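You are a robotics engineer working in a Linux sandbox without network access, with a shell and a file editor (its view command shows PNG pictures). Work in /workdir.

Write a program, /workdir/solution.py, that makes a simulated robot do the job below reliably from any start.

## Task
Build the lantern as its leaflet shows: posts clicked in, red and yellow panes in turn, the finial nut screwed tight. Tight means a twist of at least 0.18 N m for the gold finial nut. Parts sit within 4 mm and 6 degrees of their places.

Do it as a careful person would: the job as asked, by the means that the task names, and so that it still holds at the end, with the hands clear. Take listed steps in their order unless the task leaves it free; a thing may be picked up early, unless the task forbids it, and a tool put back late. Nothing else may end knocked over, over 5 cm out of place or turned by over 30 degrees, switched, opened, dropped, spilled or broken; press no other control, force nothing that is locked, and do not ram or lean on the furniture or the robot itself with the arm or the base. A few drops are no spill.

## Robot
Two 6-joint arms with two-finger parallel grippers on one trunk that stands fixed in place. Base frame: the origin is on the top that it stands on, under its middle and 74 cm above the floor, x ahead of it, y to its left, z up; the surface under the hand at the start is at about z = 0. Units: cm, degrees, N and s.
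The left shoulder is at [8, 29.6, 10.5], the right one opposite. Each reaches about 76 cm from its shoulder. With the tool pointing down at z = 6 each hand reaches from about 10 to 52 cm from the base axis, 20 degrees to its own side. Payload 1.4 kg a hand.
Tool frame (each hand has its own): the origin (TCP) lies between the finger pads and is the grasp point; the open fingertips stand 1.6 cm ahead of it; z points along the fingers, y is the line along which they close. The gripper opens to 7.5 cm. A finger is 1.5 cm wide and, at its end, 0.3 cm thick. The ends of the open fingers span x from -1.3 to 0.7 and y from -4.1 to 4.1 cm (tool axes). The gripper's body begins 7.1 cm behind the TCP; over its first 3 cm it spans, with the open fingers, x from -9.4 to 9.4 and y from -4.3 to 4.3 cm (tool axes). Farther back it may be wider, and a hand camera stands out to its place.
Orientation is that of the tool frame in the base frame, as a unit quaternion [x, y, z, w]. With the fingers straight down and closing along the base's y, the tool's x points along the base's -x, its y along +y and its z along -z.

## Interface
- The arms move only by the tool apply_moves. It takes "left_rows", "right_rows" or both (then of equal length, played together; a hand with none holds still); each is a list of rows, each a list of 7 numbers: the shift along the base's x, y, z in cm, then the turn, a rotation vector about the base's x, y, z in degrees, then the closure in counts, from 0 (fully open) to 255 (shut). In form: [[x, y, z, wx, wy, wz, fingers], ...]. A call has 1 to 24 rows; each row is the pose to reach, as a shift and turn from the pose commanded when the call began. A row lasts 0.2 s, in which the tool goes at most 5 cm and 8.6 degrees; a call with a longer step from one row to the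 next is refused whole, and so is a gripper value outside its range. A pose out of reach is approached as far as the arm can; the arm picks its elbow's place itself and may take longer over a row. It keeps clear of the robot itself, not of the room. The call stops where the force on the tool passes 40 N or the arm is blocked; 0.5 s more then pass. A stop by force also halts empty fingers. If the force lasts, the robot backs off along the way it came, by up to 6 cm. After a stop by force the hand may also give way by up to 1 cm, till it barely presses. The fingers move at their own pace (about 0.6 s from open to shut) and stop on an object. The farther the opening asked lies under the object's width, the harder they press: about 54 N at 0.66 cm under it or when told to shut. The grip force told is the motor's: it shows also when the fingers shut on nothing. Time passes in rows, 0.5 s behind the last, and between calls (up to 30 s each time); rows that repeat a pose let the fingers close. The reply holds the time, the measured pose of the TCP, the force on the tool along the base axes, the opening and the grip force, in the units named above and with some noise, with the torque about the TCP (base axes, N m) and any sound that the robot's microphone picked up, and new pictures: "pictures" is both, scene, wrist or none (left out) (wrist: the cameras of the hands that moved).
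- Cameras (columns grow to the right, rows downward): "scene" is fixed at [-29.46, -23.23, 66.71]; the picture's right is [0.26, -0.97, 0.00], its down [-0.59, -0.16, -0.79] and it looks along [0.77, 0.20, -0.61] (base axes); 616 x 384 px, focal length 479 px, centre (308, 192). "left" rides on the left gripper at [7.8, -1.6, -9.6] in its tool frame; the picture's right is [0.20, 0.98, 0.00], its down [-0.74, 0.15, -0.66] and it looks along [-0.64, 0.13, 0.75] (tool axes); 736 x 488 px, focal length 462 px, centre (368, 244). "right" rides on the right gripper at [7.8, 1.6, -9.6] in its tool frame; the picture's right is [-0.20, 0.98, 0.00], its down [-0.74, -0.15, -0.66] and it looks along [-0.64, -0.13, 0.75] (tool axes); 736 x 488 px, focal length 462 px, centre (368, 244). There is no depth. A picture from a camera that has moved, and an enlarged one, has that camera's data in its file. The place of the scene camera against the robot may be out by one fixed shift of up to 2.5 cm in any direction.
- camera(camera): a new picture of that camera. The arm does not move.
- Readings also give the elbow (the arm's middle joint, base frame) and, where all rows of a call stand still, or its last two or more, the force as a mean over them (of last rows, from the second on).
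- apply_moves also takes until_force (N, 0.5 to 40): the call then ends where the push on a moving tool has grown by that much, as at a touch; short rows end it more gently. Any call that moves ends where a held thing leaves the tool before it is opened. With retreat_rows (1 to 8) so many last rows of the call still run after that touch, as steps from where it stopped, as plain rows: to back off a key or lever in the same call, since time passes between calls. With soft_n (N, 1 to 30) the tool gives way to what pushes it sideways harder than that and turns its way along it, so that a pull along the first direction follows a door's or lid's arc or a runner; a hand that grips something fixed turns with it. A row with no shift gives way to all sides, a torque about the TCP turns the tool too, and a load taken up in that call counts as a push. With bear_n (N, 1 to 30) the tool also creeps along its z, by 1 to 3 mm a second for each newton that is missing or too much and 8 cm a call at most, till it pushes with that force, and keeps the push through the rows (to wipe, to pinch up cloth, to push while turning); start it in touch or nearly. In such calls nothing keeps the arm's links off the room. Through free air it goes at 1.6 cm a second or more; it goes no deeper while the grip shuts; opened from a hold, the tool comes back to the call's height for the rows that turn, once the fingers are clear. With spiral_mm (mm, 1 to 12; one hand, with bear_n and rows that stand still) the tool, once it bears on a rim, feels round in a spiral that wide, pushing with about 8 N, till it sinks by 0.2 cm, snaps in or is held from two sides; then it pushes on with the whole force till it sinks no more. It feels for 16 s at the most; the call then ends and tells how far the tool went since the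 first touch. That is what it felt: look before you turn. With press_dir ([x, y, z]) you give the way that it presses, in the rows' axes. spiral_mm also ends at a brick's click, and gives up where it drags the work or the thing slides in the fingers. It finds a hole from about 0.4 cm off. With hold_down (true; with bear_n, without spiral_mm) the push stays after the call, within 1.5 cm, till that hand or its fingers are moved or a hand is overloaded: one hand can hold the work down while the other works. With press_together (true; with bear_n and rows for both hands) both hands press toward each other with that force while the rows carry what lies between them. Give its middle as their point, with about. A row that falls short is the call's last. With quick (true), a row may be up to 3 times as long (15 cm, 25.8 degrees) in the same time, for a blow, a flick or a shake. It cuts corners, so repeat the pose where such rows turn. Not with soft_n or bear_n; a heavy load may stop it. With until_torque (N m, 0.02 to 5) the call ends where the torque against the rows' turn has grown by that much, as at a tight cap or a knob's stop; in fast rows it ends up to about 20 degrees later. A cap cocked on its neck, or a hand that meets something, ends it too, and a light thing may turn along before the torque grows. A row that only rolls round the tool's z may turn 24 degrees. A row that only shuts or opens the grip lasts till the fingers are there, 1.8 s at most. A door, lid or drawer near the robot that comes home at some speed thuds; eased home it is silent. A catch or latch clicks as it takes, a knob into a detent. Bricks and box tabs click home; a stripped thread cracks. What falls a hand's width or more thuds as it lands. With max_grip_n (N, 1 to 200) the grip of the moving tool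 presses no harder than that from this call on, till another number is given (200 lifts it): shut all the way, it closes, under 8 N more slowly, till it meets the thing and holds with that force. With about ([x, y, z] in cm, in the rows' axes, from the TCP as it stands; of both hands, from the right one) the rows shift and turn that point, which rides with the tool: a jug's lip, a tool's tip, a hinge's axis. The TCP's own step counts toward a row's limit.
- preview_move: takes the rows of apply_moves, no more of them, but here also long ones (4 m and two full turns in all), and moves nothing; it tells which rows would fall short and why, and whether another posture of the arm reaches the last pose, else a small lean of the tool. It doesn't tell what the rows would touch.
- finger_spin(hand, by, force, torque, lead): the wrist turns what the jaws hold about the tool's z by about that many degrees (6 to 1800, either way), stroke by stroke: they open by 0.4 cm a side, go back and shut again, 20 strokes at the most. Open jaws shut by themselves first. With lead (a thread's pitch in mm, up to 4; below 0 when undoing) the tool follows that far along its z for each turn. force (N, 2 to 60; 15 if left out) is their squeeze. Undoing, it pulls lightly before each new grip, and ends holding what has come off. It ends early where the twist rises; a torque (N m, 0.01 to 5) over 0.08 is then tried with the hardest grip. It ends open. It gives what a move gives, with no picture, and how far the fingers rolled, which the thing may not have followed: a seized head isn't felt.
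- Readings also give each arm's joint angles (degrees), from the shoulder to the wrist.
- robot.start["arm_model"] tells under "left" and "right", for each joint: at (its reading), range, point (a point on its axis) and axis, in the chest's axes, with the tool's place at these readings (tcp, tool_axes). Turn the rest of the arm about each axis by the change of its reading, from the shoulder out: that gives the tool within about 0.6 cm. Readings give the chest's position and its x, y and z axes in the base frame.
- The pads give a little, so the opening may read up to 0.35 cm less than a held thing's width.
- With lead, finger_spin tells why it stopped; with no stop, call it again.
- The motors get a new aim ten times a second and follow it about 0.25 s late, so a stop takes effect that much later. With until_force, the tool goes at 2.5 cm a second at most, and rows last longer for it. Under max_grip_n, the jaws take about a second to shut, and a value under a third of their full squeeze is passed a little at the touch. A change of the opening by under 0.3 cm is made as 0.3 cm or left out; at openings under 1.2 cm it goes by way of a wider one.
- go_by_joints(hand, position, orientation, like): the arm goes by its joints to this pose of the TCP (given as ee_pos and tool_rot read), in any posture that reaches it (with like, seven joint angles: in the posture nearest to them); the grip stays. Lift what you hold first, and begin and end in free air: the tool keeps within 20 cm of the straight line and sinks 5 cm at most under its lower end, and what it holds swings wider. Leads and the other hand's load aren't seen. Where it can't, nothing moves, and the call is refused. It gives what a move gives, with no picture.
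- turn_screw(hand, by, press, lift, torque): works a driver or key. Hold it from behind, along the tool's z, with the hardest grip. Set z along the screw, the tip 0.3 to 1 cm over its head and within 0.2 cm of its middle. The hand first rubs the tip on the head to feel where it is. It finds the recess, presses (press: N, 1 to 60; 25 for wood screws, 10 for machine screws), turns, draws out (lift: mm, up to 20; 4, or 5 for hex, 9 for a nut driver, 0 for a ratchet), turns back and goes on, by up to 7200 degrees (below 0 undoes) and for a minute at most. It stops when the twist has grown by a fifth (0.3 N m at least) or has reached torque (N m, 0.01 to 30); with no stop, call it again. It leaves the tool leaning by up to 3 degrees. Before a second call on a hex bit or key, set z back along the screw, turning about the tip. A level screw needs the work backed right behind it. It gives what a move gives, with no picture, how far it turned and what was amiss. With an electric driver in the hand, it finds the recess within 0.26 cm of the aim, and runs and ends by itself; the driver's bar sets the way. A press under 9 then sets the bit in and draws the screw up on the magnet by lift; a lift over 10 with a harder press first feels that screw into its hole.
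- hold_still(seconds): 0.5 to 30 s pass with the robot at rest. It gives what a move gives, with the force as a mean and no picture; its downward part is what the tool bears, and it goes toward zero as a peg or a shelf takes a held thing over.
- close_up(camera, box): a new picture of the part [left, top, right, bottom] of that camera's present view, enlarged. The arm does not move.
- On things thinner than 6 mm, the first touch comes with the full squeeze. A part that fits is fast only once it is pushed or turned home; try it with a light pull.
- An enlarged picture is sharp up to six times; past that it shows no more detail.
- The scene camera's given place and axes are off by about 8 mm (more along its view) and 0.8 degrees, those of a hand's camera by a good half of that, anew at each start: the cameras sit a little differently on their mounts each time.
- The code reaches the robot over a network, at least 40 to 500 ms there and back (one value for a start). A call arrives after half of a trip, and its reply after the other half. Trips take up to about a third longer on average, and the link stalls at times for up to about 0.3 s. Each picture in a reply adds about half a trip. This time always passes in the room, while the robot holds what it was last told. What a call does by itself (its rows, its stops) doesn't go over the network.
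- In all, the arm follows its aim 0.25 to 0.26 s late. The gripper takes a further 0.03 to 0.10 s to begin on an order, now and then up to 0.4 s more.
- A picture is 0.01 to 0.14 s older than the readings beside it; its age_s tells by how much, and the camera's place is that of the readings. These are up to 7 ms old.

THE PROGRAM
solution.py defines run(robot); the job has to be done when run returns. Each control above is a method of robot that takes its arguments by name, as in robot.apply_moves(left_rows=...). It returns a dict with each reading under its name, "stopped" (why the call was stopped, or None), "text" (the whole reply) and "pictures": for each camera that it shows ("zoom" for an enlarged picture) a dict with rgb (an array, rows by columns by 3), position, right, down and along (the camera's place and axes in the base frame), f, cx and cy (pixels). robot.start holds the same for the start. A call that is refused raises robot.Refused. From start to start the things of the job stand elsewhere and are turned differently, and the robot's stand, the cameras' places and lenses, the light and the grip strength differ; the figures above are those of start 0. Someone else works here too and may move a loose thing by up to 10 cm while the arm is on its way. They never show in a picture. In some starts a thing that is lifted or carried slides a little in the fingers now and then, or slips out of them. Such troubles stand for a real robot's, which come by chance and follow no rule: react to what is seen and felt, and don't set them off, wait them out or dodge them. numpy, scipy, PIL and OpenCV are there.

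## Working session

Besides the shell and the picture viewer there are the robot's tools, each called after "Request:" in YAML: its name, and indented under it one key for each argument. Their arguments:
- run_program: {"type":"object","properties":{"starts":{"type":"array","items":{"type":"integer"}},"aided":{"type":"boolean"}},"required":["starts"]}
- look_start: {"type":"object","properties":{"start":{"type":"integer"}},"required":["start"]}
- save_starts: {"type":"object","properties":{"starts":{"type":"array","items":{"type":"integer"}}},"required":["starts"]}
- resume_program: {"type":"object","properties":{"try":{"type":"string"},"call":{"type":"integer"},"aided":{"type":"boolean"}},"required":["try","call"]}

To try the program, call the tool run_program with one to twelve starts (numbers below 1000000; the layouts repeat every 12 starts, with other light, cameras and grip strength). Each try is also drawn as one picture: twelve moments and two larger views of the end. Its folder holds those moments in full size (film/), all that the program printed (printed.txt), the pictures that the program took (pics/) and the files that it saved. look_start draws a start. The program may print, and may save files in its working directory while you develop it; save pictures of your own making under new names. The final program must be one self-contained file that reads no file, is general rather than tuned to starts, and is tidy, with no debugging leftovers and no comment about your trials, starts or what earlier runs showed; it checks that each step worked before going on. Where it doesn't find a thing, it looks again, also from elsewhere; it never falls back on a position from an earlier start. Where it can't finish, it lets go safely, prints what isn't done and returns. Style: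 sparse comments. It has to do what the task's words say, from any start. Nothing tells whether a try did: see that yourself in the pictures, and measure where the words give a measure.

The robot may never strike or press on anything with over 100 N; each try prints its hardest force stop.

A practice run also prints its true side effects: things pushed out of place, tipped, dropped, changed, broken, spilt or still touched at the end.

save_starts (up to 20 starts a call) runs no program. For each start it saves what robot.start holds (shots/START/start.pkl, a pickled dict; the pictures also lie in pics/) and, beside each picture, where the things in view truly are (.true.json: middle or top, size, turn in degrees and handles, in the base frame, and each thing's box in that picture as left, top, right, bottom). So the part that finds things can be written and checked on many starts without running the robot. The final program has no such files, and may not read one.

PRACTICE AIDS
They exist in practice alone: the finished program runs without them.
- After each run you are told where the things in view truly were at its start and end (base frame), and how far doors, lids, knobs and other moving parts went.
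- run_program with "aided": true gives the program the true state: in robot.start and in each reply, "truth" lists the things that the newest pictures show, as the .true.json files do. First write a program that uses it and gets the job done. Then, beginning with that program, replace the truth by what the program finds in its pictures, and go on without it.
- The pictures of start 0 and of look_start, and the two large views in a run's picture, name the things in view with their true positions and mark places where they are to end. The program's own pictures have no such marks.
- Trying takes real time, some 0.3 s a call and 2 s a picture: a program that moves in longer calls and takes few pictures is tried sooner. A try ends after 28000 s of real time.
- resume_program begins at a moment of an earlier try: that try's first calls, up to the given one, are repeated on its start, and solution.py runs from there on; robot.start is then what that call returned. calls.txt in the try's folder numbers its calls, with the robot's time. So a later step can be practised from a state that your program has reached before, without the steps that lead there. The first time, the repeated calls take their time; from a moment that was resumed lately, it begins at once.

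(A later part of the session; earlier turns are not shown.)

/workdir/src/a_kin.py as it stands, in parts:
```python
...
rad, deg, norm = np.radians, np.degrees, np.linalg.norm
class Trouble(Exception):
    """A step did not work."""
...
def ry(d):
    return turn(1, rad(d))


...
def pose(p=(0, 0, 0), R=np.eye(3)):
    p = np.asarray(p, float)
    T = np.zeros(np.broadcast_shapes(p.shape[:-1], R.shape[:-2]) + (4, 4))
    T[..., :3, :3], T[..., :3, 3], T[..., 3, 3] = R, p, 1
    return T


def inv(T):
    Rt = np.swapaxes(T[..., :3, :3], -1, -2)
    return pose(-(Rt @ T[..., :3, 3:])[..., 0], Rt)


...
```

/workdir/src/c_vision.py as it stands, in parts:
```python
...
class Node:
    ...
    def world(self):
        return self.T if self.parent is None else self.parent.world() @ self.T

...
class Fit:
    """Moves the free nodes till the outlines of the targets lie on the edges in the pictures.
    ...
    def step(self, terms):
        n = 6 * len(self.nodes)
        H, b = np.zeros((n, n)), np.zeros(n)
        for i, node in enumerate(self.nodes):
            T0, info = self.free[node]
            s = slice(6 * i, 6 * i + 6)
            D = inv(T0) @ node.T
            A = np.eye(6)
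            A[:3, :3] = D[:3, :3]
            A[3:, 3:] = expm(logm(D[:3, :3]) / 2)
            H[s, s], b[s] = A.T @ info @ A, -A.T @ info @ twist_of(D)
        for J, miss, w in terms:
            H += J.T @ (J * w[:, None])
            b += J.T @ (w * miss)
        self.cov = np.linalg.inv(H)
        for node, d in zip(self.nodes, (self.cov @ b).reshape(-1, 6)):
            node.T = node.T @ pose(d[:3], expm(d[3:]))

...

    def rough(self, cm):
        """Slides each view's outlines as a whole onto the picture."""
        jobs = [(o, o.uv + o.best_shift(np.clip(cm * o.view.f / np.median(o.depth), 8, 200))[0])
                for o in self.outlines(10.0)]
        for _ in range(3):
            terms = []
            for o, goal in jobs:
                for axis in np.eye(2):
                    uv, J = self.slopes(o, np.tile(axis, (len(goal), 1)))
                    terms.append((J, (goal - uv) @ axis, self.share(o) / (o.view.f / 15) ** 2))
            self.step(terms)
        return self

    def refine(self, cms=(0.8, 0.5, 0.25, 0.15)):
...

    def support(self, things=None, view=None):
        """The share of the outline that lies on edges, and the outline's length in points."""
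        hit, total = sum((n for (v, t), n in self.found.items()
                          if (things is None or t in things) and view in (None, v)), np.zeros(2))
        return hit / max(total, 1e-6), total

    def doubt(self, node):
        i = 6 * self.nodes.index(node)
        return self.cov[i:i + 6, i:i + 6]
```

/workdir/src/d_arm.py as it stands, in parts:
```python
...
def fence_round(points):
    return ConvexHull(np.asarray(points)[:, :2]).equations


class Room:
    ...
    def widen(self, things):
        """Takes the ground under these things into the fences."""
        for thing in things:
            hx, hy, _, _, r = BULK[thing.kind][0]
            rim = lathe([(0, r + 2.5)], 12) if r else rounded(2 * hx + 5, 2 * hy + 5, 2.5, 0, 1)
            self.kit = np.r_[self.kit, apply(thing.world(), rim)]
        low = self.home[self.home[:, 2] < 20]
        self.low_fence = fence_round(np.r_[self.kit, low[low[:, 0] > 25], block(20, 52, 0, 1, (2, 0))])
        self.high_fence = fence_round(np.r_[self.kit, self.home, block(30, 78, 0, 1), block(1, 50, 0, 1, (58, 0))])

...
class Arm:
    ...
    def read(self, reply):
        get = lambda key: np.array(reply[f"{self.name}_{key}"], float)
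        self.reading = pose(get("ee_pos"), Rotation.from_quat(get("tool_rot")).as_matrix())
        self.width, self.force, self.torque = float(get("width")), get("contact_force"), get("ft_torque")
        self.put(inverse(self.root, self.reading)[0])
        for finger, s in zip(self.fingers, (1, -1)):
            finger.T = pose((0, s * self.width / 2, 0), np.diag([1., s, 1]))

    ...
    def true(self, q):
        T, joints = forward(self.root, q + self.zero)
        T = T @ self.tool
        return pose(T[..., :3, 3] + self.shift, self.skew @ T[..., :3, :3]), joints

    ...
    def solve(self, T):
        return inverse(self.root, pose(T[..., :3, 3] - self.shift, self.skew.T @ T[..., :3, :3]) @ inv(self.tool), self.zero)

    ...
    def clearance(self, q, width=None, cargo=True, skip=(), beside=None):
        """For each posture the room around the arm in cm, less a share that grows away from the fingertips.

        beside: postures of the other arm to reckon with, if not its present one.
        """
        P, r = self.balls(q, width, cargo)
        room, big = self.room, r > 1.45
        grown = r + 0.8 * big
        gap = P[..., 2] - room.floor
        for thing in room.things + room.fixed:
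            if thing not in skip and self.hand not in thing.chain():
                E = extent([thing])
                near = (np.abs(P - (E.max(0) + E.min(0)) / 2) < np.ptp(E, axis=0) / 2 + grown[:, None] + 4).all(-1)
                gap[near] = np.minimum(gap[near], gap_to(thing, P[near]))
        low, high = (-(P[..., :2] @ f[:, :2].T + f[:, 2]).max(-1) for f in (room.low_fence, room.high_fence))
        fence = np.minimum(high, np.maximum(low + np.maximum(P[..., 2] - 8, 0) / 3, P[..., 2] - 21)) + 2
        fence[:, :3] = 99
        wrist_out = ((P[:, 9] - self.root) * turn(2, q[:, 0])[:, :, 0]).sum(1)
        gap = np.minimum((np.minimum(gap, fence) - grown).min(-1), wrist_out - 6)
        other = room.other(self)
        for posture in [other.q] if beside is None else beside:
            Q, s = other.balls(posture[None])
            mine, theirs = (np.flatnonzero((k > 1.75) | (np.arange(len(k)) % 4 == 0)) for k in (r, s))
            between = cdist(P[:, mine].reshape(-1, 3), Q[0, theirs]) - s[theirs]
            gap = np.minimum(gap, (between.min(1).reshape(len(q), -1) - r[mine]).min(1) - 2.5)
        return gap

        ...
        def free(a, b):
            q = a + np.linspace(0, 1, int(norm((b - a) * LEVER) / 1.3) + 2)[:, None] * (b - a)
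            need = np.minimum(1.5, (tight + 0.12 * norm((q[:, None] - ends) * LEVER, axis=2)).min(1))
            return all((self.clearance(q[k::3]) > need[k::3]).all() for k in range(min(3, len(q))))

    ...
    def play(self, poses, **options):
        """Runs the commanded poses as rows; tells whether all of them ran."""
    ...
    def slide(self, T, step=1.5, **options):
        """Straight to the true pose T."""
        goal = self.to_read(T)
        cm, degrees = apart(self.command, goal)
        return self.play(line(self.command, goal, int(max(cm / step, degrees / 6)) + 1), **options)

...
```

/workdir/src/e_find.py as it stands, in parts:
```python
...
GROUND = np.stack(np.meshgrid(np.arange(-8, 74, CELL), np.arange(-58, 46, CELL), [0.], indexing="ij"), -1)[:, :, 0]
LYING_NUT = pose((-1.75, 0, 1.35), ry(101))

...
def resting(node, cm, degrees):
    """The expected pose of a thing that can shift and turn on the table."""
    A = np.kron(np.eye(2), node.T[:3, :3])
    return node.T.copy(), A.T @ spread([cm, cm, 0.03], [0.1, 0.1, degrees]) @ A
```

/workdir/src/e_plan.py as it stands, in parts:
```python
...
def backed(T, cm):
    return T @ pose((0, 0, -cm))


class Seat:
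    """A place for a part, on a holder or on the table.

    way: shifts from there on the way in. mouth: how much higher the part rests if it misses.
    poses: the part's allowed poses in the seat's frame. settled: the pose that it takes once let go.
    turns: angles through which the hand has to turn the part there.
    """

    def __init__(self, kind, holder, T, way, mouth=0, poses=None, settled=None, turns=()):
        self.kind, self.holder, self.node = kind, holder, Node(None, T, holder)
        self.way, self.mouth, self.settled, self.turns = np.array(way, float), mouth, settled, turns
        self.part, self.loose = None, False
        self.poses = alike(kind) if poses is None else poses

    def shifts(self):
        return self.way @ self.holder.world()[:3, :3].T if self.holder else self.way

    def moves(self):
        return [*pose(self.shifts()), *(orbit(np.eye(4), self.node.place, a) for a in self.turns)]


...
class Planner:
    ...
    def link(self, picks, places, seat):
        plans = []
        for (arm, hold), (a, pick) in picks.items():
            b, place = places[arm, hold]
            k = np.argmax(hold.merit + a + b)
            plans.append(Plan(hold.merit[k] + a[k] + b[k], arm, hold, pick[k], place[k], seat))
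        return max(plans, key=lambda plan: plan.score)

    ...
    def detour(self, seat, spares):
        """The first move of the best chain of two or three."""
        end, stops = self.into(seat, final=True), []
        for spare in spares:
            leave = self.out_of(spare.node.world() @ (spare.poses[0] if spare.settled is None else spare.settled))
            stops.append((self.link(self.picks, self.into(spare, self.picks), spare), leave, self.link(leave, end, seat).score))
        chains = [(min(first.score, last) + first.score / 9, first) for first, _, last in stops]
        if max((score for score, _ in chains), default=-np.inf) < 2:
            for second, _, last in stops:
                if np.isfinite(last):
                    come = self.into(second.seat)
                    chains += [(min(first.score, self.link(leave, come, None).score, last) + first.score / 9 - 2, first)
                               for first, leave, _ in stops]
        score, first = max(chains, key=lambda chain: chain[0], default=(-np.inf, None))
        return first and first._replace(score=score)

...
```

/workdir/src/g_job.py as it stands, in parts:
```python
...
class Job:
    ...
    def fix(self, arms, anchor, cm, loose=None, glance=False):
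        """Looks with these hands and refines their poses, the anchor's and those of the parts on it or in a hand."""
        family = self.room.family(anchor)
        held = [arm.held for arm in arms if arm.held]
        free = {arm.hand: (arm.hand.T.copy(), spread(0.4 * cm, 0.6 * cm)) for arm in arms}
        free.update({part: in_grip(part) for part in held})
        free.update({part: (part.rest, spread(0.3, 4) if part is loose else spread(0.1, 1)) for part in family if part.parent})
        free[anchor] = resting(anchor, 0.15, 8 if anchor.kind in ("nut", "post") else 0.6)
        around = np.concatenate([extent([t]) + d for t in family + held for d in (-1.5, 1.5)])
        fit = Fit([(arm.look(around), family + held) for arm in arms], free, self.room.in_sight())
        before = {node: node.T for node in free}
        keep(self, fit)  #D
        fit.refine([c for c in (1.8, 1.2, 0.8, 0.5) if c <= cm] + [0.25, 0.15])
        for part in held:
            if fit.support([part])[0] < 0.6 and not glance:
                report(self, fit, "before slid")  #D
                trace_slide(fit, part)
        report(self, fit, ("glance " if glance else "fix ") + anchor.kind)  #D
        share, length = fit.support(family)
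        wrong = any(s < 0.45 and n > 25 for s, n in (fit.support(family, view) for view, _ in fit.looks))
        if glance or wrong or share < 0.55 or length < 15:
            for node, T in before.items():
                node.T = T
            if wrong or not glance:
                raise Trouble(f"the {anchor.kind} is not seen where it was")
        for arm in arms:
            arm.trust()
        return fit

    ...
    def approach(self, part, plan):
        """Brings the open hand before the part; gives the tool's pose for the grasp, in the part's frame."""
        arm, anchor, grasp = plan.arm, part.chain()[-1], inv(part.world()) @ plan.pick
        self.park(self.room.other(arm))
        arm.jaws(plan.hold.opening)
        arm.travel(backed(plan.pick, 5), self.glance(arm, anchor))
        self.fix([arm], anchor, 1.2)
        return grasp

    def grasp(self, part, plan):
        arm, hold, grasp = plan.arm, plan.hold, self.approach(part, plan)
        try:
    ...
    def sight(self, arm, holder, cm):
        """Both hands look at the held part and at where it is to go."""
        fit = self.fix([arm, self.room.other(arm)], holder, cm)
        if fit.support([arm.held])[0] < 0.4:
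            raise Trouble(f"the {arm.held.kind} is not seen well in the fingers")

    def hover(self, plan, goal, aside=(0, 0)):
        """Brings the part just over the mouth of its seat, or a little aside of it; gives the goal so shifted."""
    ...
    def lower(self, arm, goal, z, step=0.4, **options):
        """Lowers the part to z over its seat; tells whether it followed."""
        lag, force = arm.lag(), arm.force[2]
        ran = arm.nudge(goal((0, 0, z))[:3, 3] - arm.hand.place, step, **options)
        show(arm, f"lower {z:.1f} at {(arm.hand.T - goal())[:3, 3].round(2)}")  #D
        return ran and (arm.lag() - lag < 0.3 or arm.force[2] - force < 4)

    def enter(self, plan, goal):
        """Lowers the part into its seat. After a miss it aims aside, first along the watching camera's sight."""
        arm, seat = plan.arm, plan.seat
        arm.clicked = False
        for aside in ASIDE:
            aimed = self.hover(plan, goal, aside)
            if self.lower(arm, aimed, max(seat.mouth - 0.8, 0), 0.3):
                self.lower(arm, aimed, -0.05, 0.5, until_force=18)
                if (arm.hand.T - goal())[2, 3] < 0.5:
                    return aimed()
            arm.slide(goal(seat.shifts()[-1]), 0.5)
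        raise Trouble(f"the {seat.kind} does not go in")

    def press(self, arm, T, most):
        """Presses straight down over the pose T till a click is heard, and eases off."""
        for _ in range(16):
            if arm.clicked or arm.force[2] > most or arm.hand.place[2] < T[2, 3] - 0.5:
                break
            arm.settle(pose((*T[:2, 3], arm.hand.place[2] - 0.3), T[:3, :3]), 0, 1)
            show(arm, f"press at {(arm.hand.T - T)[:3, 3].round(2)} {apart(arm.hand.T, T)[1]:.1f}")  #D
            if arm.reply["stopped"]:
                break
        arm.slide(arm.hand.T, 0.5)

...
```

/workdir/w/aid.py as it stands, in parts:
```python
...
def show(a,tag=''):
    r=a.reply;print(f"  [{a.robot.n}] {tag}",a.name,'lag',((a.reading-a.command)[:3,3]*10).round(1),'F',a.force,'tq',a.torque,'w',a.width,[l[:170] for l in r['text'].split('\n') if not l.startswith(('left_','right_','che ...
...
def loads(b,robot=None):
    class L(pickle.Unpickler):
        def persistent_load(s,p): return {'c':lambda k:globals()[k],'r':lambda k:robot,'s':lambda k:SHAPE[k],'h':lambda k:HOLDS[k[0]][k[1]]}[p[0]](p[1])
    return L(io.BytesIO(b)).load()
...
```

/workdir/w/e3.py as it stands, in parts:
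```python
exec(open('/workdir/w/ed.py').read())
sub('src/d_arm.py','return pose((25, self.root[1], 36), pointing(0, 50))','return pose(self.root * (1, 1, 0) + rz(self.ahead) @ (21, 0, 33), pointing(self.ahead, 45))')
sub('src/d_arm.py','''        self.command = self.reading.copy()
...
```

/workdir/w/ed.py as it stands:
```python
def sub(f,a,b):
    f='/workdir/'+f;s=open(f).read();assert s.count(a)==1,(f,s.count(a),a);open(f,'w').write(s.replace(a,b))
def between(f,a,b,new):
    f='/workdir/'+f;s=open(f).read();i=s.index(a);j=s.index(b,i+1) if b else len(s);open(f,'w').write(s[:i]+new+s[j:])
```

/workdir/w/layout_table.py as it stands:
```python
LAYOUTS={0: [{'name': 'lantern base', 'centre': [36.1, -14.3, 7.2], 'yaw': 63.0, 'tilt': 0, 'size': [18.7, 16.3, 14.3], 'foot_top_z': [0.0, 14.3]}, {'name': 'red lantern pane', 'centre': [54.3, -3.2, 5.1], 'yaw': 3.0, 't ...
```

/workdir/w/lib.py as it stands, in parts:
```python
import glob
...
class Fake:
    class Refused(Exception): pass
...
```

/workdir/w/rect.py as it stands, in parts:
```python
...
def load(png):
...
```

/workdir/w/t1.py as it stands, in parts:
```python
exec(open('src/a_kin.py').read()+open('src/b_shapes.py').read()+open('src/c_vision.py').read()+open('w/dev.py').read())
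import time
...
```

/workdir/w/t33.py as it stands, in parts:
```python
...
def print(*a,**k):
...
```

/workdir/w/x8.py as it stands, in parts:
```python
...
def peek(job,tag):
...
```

View /workdir/w/a.png

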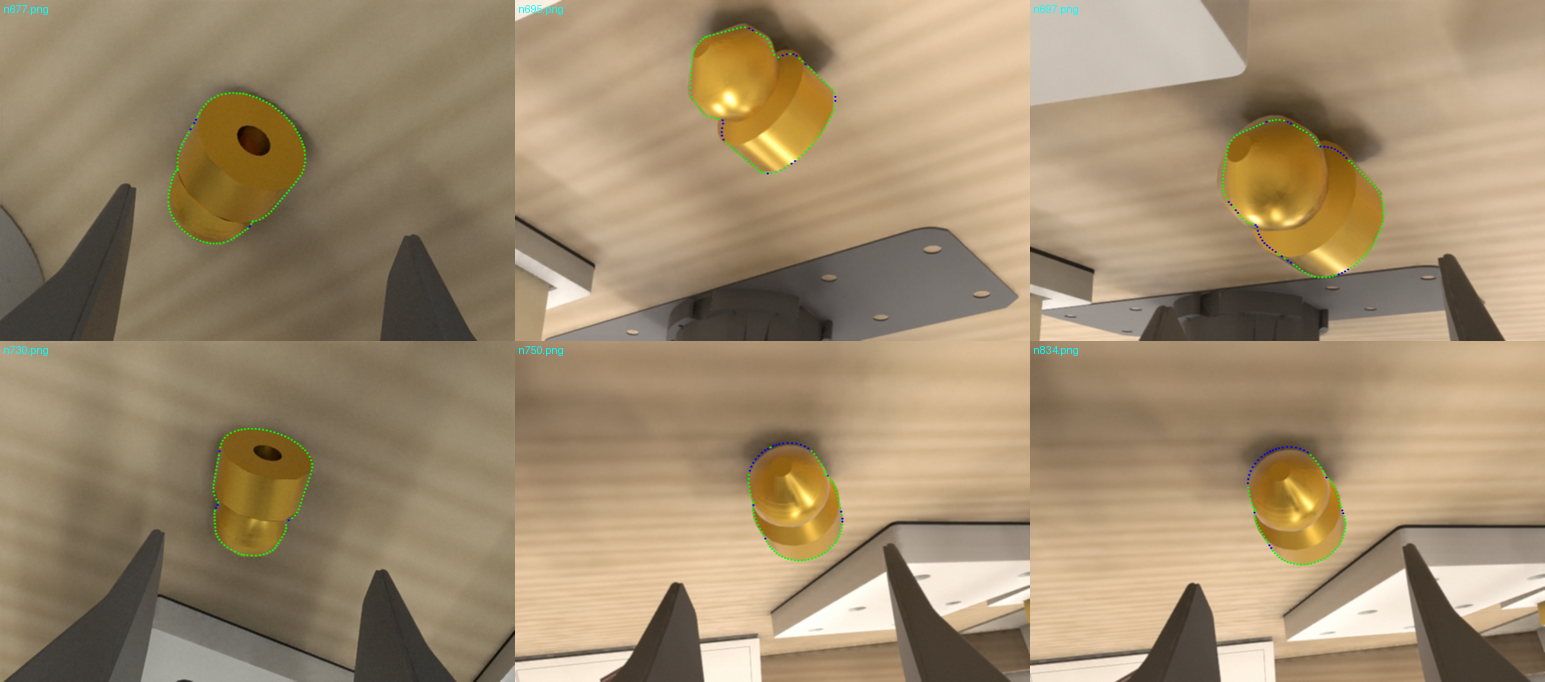

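```bash
cd /workdir; cat > w/e1.py <<'E'
exec(open('w/ed.py').read())
sub('src/d_arm.py','''        fence[:, :3] = 99
''','''        fence[:, :3] = np.minimum(P[:, :3, 1] - room.sides[0], room.sides[1] - P[:, :3, 1]) - 1.2
''')
sub('src/d_arm.py','''        self.high_fence = fence_round(''','''        self.sides = self.kit[:, 1].min(initial=-42), self.kit[:, 1].max(initial=42)
        self.high_fence = fence_round(''')
sub('src/c_vision.py','''    def rough(self, cm):
        """Slides each view's outlines as a whole onto the picture."""
''','''    def rough(self, cm):
        """Slides each view's outlines as a whole onto the picture."""
''')
sub('src/c_vision.py','''    def support(self''','''    def best_of(self, *methods):
        """Runs each method from the present poses, and keeps the result that the pictures support best."""
        start, tried = [node.T for node in self.nodes], []
        for method in methods:
            for node, T in zip(self.nodes, start):
                node.T = T
            method()
            share, length = self.support()
            tried.append((share * length / (length + 8), [node.T for node in self.nodes], self.found, self.jobs))
        _, poses, self.found, self.jobs = max(tried, key=lambda trial: trial[0])
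        for node, T in zip(self.nodes, poses):
            node.T = T

    def support(self''')
between('src/c_vision.py','''
    def doubt(self''',None,'')
sub('src/c_vision.py','''        self.cov = np.linalg.inv(H)
        for node, d in zip(self.nodes, (self.cov @ b).reshape(-1, 6)):''','''        for node, d in zip(self.nodes, np.linalg.solve(H, b).reshape(-1, 6)):''')
sub('src/g_job.py','''        free[anchor] = resting(anchor, 0.15, 8 if anchor.kind in ("nut", "post") else 0.6)
''','''        free[anchor] = resting(anchor, 0.4 * cm, 12 * cm) if anchor.kind in ("nut", "post") else resting(anchor, 0.15, 0.6)
''')
sub('src/g_job.py','''        fit.refine([c for c in (1.8, 1.2, 0.8, 0.5) if c <= cm] + [0.25, 0.15])
''','''        coarse = Fit([(view, family) for view, _ in fit.looks], free, fit.things)
        fit.best_of(lambda: fit.refine([c for c in (1.2, 0.8, 0.5) if c <= cm] + [0.25, 0.15]),
                    lambda: coarse.rough(1.5 * cm) and fit.refine())
''')
sub('src/e_find.py','''LYING_NUT = pose((-1.75, 0, 1.35), ry(101))''','''LYING_NUT = pose((-1.75, 0, 1.36), ry(99))''')
sub('src/e_plan.py','''        chains = [(min(first.score, last) + first.score / 9, first) for first, _, last in stops]''','''        chains = [(weakest(first.score, last), first) for first, _, last in stops]''')
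sub('src/e_plan.py','''                    chains += [(min(first.score, self.link(leave, come, None).score, last) + first.score / 9 - 2, first)
                               for first, leave, _ in stops]''','''                    chains += [(weakest(first.score, self.link(leave, come, None).score, last) - 1, first) for first, leave, _ in stops]''')
sub('src/e_plan.py','''class Seat:''','''def weakest(*scores):
    """A chain's score: near that of its weakest link, but the others count a little."""
    return 2 - 3 * np.logaddexp.reduce(-np.array(scores) / 3)


class Seat:''')
sub('src/g_job.py','''        self.fix([arm], anchor, 1.2)
        return grasp
''','''        self.fix([arm], anchor, 1.2)
        if arm.solve(np.array([backed(part.world() @ grasp, cm) for cm in (0, 1.5)]))[1].min() < 1:
            raise Trouble(f"the {part.kind} lies otherwise than planned")
        return grasp
''')
between('src/g_job.py','    def enter(self','    def press(','''    def seek(self, arm, goal):
        """Feels round for the rod with a part that hangs on it; tells whether the part came down."""
        for _ in range(2):
            arm.play([arm.command] * 2, bear_n=10, spiral_mm=5, press_dir=[0, 0, -1])
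            show(arm, f"seek at {(arm.hand.T - goal())[:3, 3].round(2)}")  #D
            arm.command = arm.reading.copy()
            if (arm.hand.T - goal())[2, 3] < 0.5:
                return True
        return False

    def enter(self, plan, goal):
        """Lowers the part into its seat. After a miss it aims aside, first along the watching camera's sight."""
        arm, seat = plan.arm, plan.seat
        arm.clicked = False
        for aside in ASIDE:
            aimed = self.hover(plan, goal, aside)
            if self.lower(arm, aimed, max(seat.mouth - 0.8, 0), 0.3):
                self.lower(arm, aimed, -0.05, 0.5, until_force=18)
            if (arm.hand.T - goal())[2, 3] < 0.5 or seat.kind == "roof" and self.seek(arm, goal):
                return aimed()
            arm.slide(goal(seat.shifts()[-1]), 0.5)
        raise Trouble(f"the {seat.kind} does not go in")

''')
open('w/x8.py','w').write('''
_ls=lantern_seats
def lantern_seats(base):
    s=_ls(base);return [s[1],s[3],s[5],s[-2],s[-1]]
_enter=Job.enter
def enter(job,plan,goal):
    global ASIDE
    if plan.seat.kind=='roof':
        keep_=ASIDE
        for a in [(0.2,0),(-0.15,0.1),(0,-0.3)]:
            ASIDE=[a];print('TEST',a)
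            try:
                _enter(job,plan,goal);peek(job,'in');plan.arm.slide(goal(plan.seat.shifts()[-1]),0.5)
            except Trouble as t: print(t);peek(job,'out')
        ASIDE=keep_
    return _enter(job,plan,goal)
Job.enter=enter
''')
E
python3 w/e1.py; (python3 w/t33.py 8 2 3 7 1 0 > w/o1.txt 2>&1 &  python3 w/t33.py 4 5 9 10 11 > w/o2.txt 2>&1; wait); cat w/o1.txt w/o2.txt | awk '/watch/{printf " w%s",$3;next}{printf "\n%s",$0}' | grep -v '^POST.*w1[1-4]'
```

```text
== layout 8
RING  [ 16.1 -10.5   2.6] 8.4 left lean 40.0 40.0 w13.8
POST  [ 22.4 -14.1   1.4] 12.5 left lean 20.0 20.0 w9.4
RED  [13.  -5.1  1.1] 11.3 right lean 20.0 20.0 w13.4
Setback: no way to grasp the red and bring it in
Setback: no way to grasp the red and bring it in
Setback: no way to grasp the red and bring it in
Setback: no way to grasp the red and bring it in
Setback: no way to grasp the red and bring it in
Setback: no way to grasp the red and bring it in
Traceback (most recent call last):
  File "/workdir/w/t33.py", line 41, in <module>
    try: job=setup(s);job.build()
                      ~~~~~~~~~^^
  File "<string>", line 1906, in build
Trouble: too many setbacks with the red
cpu 22 calls 148 t 300
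== layout 2
RING  [20.2 -7.9  2.6] 9.3 right lean 30.0 30.0 w14.4
RED  [ 25.9 -10.4   1.1] 11.2 right lean 10.0 10.0 w13.5
RED  [19.5 -1.7  1.1] 10.7 right lean 10.0 10.0 w13.9
RED  [ 15.1 -11.6   1.1] 7.7 right lean 10.0 10.0 w13.7
YELLOW  [25.3 -4.2  1.1] 10.7 right lean 10.0 10.0 w14.0
YELLOW  [14.5 -5.4  1.1] 10.6 right lean 15.0 15.0 w12.0
YELLOW DETOUR [ 33.3 -27.8   0.5] 6.8 right lean 30.0 30.0 w13.1
YELLOW  [ 20.9 -14.1   1.1] 11.6 right lean 10.0 10.0 w14.1
ROOF  [20.2 -7.9  9.9] 12.5 right lean 20.0 20.0 w10.8
NUT DETOUR [42. -6.  0.] 3.3 right lean 26.0 14.0
Setback: out of the right arm's reach
Setback: no place to bring the nut to
Setback: no place to bring the nut to
Setback: no place to bring the nut to
Setback: no place to bring the nut to
Setback: no place to bring the nut to
Traceback (most recent call last):
  File "/workdir/w/t33.py", line 41, in <module>
    try: job=setup(s);job.build()
                      ~~~~~~~~~^^
  File "<string>", line 1906, in build
Trouble: too many setbacks with the nut
cpu 35 calls 269 t 531
== layout 3
RING  [27.  -8.   2.6] 8.7 left lean 25.0 25.0 w14.2
POST  [ 23.  -14.    1.4] 12.4 left lean 20.0 20.0 w10.4
RED  [ 26.6 -14.2   1.1] 11.5 right lean 10.0 10.0 w14.1
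RED  [32.6 -5.3  1.1] 9.0 right lean 25.0 25.0 w14.1
RED DETOUR [ 34.3 -26.3   0.5] 8.9 right lean 20.0 20.0 w13.3
RED  [21.8 -4.5  1.1] 11.6 right lean 10.0 10.0 w13.1
YELLOW  [ 32.2 -11.5   1.1] 10.8 right lean 20.0 20.0 w13.9
YELLOW  [27.4 -1.8  1.1] 9.9 right lean 10.0 10.0 w14.1
YELLOW DETOUR [ 34.3 -26.3   0.5] 6.7 right lean 30.0 30.0 w12.9
YELLOW  [ 21.4 -10.7   1.1] 11.2 right lean 10.0 10.0 w13.3
ROOF  [27.  -8.   9.9] 12.4 right lean 20.0 20.0 w10.9
NUT DETOUR [44.  6.  0.] 4.1 left lean 9.0 11.0
NUT DETOUR [44.  6.  0.] 6.4 right lean 39.0 34.0
NUT  [27. -8. 14.] 9.2 left lean 25.0 25.0 w13.2
  strokes -75 45 [27.  -8.  13.8]
cpu 71 calls 353 t 675
== layout 7
RING  [ 32.  -11.    2.6] 8.1 right lean 25.0 25.0 w13.8
RED  [ 35.1 -16.4   1.1] 12.2 right lean 15.0 15.0 w14.3
RED  [35.1 -5.6  1.1] 7.7 right lean 10.0 10.0 w14.1
RED DETOUR [ 36.1 -26.1   0.5] 8.7 right lean 30.0 30.0 w12.1
RED  [ 25.7 -11.    1.1] 12.1 right lean 15.0 15.0 w11.9
YELLOW  [ 38.3 -11.    1.1] 10.6 right lean 15.0 15.0 w13.8
YELLOW  [28.9 -5.6  1.1] 10.9 right lean 10.0 10.0 w14.3
YELLOW DETOUR [ 36.1 -26.1   0.5] 7.5 right lean 50.0 50.0 w12.4
YELLOW  [ 28.9 -16.4   1.1] 12.0 right lean 15.0 15.0 w13.7
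ROOF  [ 32.  -11.    9.9] 12.2 right lean 20.0 20.0 w11.2
NUT DETOUR [24.  6.  0.] 5.2 left lean 37.0 39.0
NUT  [ 32. -11.  14.] 9.7 right lean 20.0 20.0 w12.9
  strokes -65 65 [ 32.  -11.   13.8]
cpu 30 calls 337 t 641
== layout 1
RING  [ 19.8 -12.8   2.6] 8.5 left lean 40.0 40.0 w14.2
RED  [19.1 -6.6  1.1] 11.2 right lean 10.0 10.0 w14.1
RED  [ 14.7 -16.5   1.1] 8.9 right lean 20.0 20.0 w13.6
RED  [ 25.5 -15.3   1.1] 5.3 right lean 0.0 0.0 w13.1
YELLOW  [ 14.1 -10.3   1.1] 11.5 right lean 15.0 15.0 w11.9
YELLOW  [ 20.5 -19.    1.1] 11.2 right lean 10.0 10.0 w14.2
YELLOW DETOUR [ 36.2 -33.    0.5] 6.5 right lean 30.0 30.0 w12.9
YELLOW  [24.9 -9.1  1.1] 10.5 right lean 10.0 10.0 w13.9
ROOF  [ 19.8 -12.8   9.9] 12.4 right lean 20.0 20.0 w11.1
NUT DETOUR [42. -2.  0.] 4.0 left lean 23.0 19.0
NUT DETOUR [42. -2.  0.] 6.6 left lean 39.0 34.0
NUT  [ 19.8 -12.8  14. ] 9.1 right lean 25.0 25.0 w13.3
  strokes -65 65 [ 19.8  -12.8   13.65]
cpu 37 calls 337 t 664
== layout 0
RING  [ 36.1 -14.3   2.6] 9.7 right lean 25.0 25.0 w14.4
RED  [35.8 -8.   1.1] 11.2 left lean 30.0 30.0 w11.7
RED  [ 30.8 -17.7   1.1] 6.1 right lean 35.0 35.0 w12.3
RED DETOUR [54.3 -3.2  0.5] 3.3 right lean 65.0 65.0 w12.8
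RED  [ 41.7 -17.1   1.1] 9.7 right lean 40.0 40.0 w14.2
YELLOW  [ 30.5 -11.5   1.1] 9.6 left lean 40.0 40.0 w11.1
YELLOW DETOUR [54.3 -3.2  0.5] 6.4 right lean 55.0 55.0 w14.0
YELLOW  [ 36.4 -20.6   1.1] 10.1 right lean 40.0 40.0 w14.2
YELLOW  [ 41.4 -10.9   1.1] 9.3 left lean 45.0 45.0 w14.2
ROOF  [ 36.1 -14.3   9.9] 11.2 right lean 35.0 35.0 w11.6
NUT DETOUR [32. 10.  0.] 6.2 right lean 42.0 34.0
NUT  [ 36.1 -14.3  14. ] 9.7 right lean 20.0 20.0 w13.0
  strokes -65 65 [ 36.1 -14.3  13.8]
cpu 27 calls 339 t 611
== layout 4
RING  [ 23.4 -10.6   2.6] 4.6 left lean 45.0 45.0 w14.1
RED  [19.9 -5.4  1.1] 11.7 right lean 20.0 20.0 w14.2
RED  [ 20.7 -16.2   1.1] 10.3 right lean 10.0 10.0 w13.9
RED  [ 29.6 -10.2   1.1] 5.7 right lean 5.0 5.0 w12.2
YELLOW  [ 17.2 -11.    1.1] 11.5 right lean 25.0 25.0 w13.7
YELLOW  [ 26.9 -15.8   1.1] 11.3 right lean 15.0 15.0 w14.1
YELLOW  [26.1 -5.   1.1] 4.2 right lean 45.0 45.0 w14.1
ROOF  [ 23.4 -10.6   9.9] 12.4 right lean 20.0 20.0 w10.7
NUT DETOUR [ 46. -10.   0.] 7.0 right lean 41.0 34.0
NUT  [ 23.4 -10.6  14. ] 9.5 right lean 20.0 20.0 w12.8
  strokes -65 65 [ 23.4 -10.6  13.8]
cpu 29 calls 300 t 595
== layout 5
RING  [ 27.8 -14.5   2.6] 8.9 right lean 25.0 25.0 w14.3
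RED  [ 33.3 -17.5   1.1] 11.4 right lean 20.0 20.0 w13.9
RED  [27.7 -8.2  1.1] 10.9 right lean 10.0 10.0 w14.2
RED DETOUR [ 29.5 -32.1   0.5] 7.5 right lean 20.0 20.0 w13.9
RED  [ 22.4 -17.7   1.1] 9.4 right lean 5.0 5.0 w13.5
YELLOW  [ 33.2 -11.3   1.1] 9.7 right lean 20.0 20.0 w14.3
YELLOW  [ 22.3 -11.5   1.1] 11.0 right lean 10.0 10.0 w13.4
YELLOW DETOUR [ 28.6 -40.7   0.5] 6.6 right lean 30.0 30.0 w11.0
YELLOW  [ 27.9 -20.8   1.1] 11.8 right lean 20.0 20.0 w13.9
ROOF  [ 27.8 -14.5   9.9] 12.3 right lean 20.0 20.0 w11.2
NUT DETOUR [14. -2.  0.] 5.6 left lean 36.0 39.0
NUT  [ 27.8 -14.5  14. ] 9.7 right lean 20.0 20.0 w12.9
  strokes -65 65 [ 27.8  -14.5   13.65]
cpu 33 calls 339 t 659
== layout 9
RING  [20.9 -9.4  2.6] 8.8 right lean 25.0 25.0 w14.4
POST  [ 15.4 -14.    1.4] 12.4 left lean 20.0 20.0 w10.6
RED  [ 18.8 -15.3   1.1] 10.0 right lean 10.0 10.0 w13.7
RED  [27.1 -8.3  1.1] 10.9 right lean 20.0 20.0 w13.6
RED  [16.9 -4.6  1.1] 10.7 right lean 10.0 10.0 w13.5
YELLOW  [ 24.9 -14.2   1.1] 11.5 right lean 10.0 10.0 w13.9
YELLOW  [23.  -3.5  1.1] 9.2 right lean 20.0 20.0 w13.9
YELLOW DETOUR [ 31.2 -28.2   0.5] 6.8 right lean 30.0 30.0 w13.1
YELLOW  [ 14.7 -10.5   1.1] 11.4 right lean 10.0 10.0 w13.2
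ROOF  [20.9 -9.4  9.9] 12.4 right lean 20.0 20.0 w11.0
NUT DETOUR [44. -6.  0.] 6.5 right lean 41.0 34.0
NUT  [20.9 -9.4 14. ] 9.4 right lean 20.0 20.0 w12.7
  strokes -65 65 [20.9 -9.4 13.8]
cpu 34 calls 321 t 631
== layout 10
RING  [22.9 -9.8  2.6] 8.2 left lean 40.0 40.0 w14.4
RED  [20.9 -3.9  1.1] 11.4 right lean 10.0 10.0 w14.0
RED  [ 18.8 -14.5   1.1] 6.8 right lean 15.0 15.0 w13.5
RED DETOUR [ 36.2 -27.3   0.5] 8.6 right lean 25.0 25.0 w13.0
RED  [ 29.  -11.    1.1] 11.4 right lean 10.0 10.0 w13.4
YELLOW  [16.8 -8.6  1.1] 10.9 right lean 15.0 15.0 w13.2
YELLOW  [ 24.9 -15.7   1.1] 10.2 right lean 10.0 10.0 w14.1
YELLOW DETOUR [ 36.2 -27.3   0.5] 6.3 right lean 30.0 30.0 w13.3
YELLOW  [27.  -5.1  1.1] 9.8 right lean 10.0 10.0 w13.9
ROOF  [22.9 -9.8  9.9] 12.4 right lean 20.0 20.0 w10.9
NUT DETOUR [46. -4.  0.] 2.1 left lean 50.0 34.0
NUT  [22.9 -9.8 14. ] 9.6 right lean 20.0 20.0 w12.7
  strokes -65 65 [22.9  -9.8  13.65]
cpu 63 calls 346 t 679
== layout 11
RING DETOUR [ 12. -14.   0.] 6.9 left lean 10.0 10.0
Setback: no clear way for the left arm
RING DETOUR [ 12. -14.   0.] 6.9 left lean 10.0 10.0
Setback: no clear way for the left arm
RING DETOUR [ 12. -14.   0.] 6.9 left lean 10.0 10.0
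Setback: no clear way for the left arm
RING DETOUR [ 12. -14.   0.] 6.9 left lean 10.0 10.0
Setback: no clear way for the left arm
RING DETOUR [ 12. -14.   0.] 6.9 left lean 10.0 10.0
Setback: no clear way for the left arm
RING DETOUR [ 12. -14.   0.] 6.9 left lean 10.0 10.0
Setback: no clear way for the left arm
Traceback (most recent call last):
  File "/workdir/w/t33.py", line 41, in <module>
    try: job=setup(s);job.build()
                      ~~~~~~~~~^^
  File "<string>", line 1906, in build
Trouble: too many setbacks with the ring
cpu 45 calls 18 t 21
```

```bash
cd /workdir; timeout 30 python3 w/t37.py 11 2>&1 | head -8
```

```text
(no output)
```

```bash
cd /workdir; timeout 30 python3 -u w/t37.py 11 2>&1 | head -8
```

```text
RING DETOUR [ 12. -14.   0.] 6.9 left lean 10.0 10.0
from [-12. -26.  81.  80.  -0.   0.] [26.54 25.58 33.  ] to [-124.  -14.  128.   73.    8.   49.] [ 2.12 14.6   8.81] [ 0.17  0.02 -0.98] [2.56 1.71] ['take', 'grasp', 'approach', 'travel', 'route']
1 [2.56] [18.36] [-12. -26.  81.  80.  -0.   0.]
25 [1.71 2.08 2.08 2.44 2.41 2.64 2.62 2.37 2.02 2.08 1.91 1.64 1.59 1.6  1.6  1.53 1.56 1.51 1.71 1.62 1.57 1.5  1.6  1.53 1.51] [ 7.13  8.43  9.54 10.01 11.06 11.91 12.38 13.46 14.72 15.51 16.46 17.98 17.92 18.64 19.05 18.49 19.16 18.59 18.1  18.35 19.12 19.11 19.11 19.13 19.11] [-130.  -17.  110.   85.   40.   46.]
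Setback: no clear way for the left arm
RING DETOUR [ 12. -14.   0.] 6.9 left lean 10.0 10.0
from [-12. -26.  81.  80.  -0.   0.] [26.54 25.58 33.  ] to [-124.  -14.  128.   73.    8.   49.] [ 2.12 14.6   8.81] [ 0.17  0.02 -0.98] [2.56 1.71] ['take', 'grasp', 'approach', 'travel', 'route']
1 [2.56] [18.36] [-12. -26.  81.  80.  -0.   0.]
```

```bash
cd /workdir; cat > w/t41.py <<'E'
exec(open('w/lib.py').read());exec(open('w/layout_table.py').read())
job=loads(open('runs/023_start26/s0107.pkl','rb').read())
a=job.room.right;print(deg(a.zero),a.root,job.room.kit[:,1].min())
for q in ([62,-29,97,79,4,24],[55,-30,107,81,22,-45],[69,-27,103,82,2,23],[57,-13,106,63,2,-3]):
    print(a.true(rad(q))[1][1])
for s in range(12):
    P=np.array([t['centre'] for t in LAYOUTS[s] if 'pane' in t['name']]);print(s,P.mean(0),[t['yaw'] for t in LAYOUTS[s] if 'pane' in t['name']][0])
E
python3 w/t41.py; ls shots/2 shots/2/pics; python3 -c "
import json;print([ (t['name'],t['centre']) for t in json.load(open('/workdir/shots/2/pics/000_scene.true.json'))] if 0 else open('/workdir/shots/2/pics/000_scene.true.json').read()[:300])"
```

```text
[-1.72  0.55 -0.09  1.15 -0.83  1.04] [  6.   -30.01  10.5 ] -44.518836214174186
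[  0.75 -39.2   33.72]
[ -0.57 -38.82  33.5 ]
[  2.23 -39.02  34.14]
[  3.89 -33.05  36.29]
0 [58.23  4.47  5.1 ] 3.0
1 [ 35.2  -37.18   5.1 ] -103.0
2 [ 32.8  -32.1    4.51] -97.0
3 [ 41.57 -30.97   4.51] -93.0
4 [ 37.45 -37.2    5.1 ] -89.0
5 [ 36.53 -37.22   5.1 ] -96.0
6 [ 33.4 -36.9   5.1] -89.0
7 [ 42.57 -31.9    5.1 ] -102.0
8 [ 29.62 -32.63   5.1 ] -82.0
9 [ 30.82 -32.5    5.1 ] -95.0
10 [ 43.22 -32.38   5.1 ] -96.0
11 [57.22  1.95  5.1 ] -3.0
shots/2:
pics
start.pkl

shots/2/pics:
000_left.json
000_left.png
000_left.true.json
000_right.json
000_right.png
000_right.true.json
000_scene.json
000_scene.png
000_scene.true.json
{"time_s": 0.0, "things": [{"name": "lantern base", "centre": [20.2, -7.9, 7.2], "size": [18.7, 16.3, 14.3], "yaw": -54.0, "tilt": 0, "foot_top_z": [0.0, 14.3], "box": [310, 187, 363, 242]}, {"name": "red lantern pane", "centre": [25.9, -26.9, 5.1], "size": [5.1, 0.4, 9.1], "yaw": -97.0, "tilt": 0, 
```

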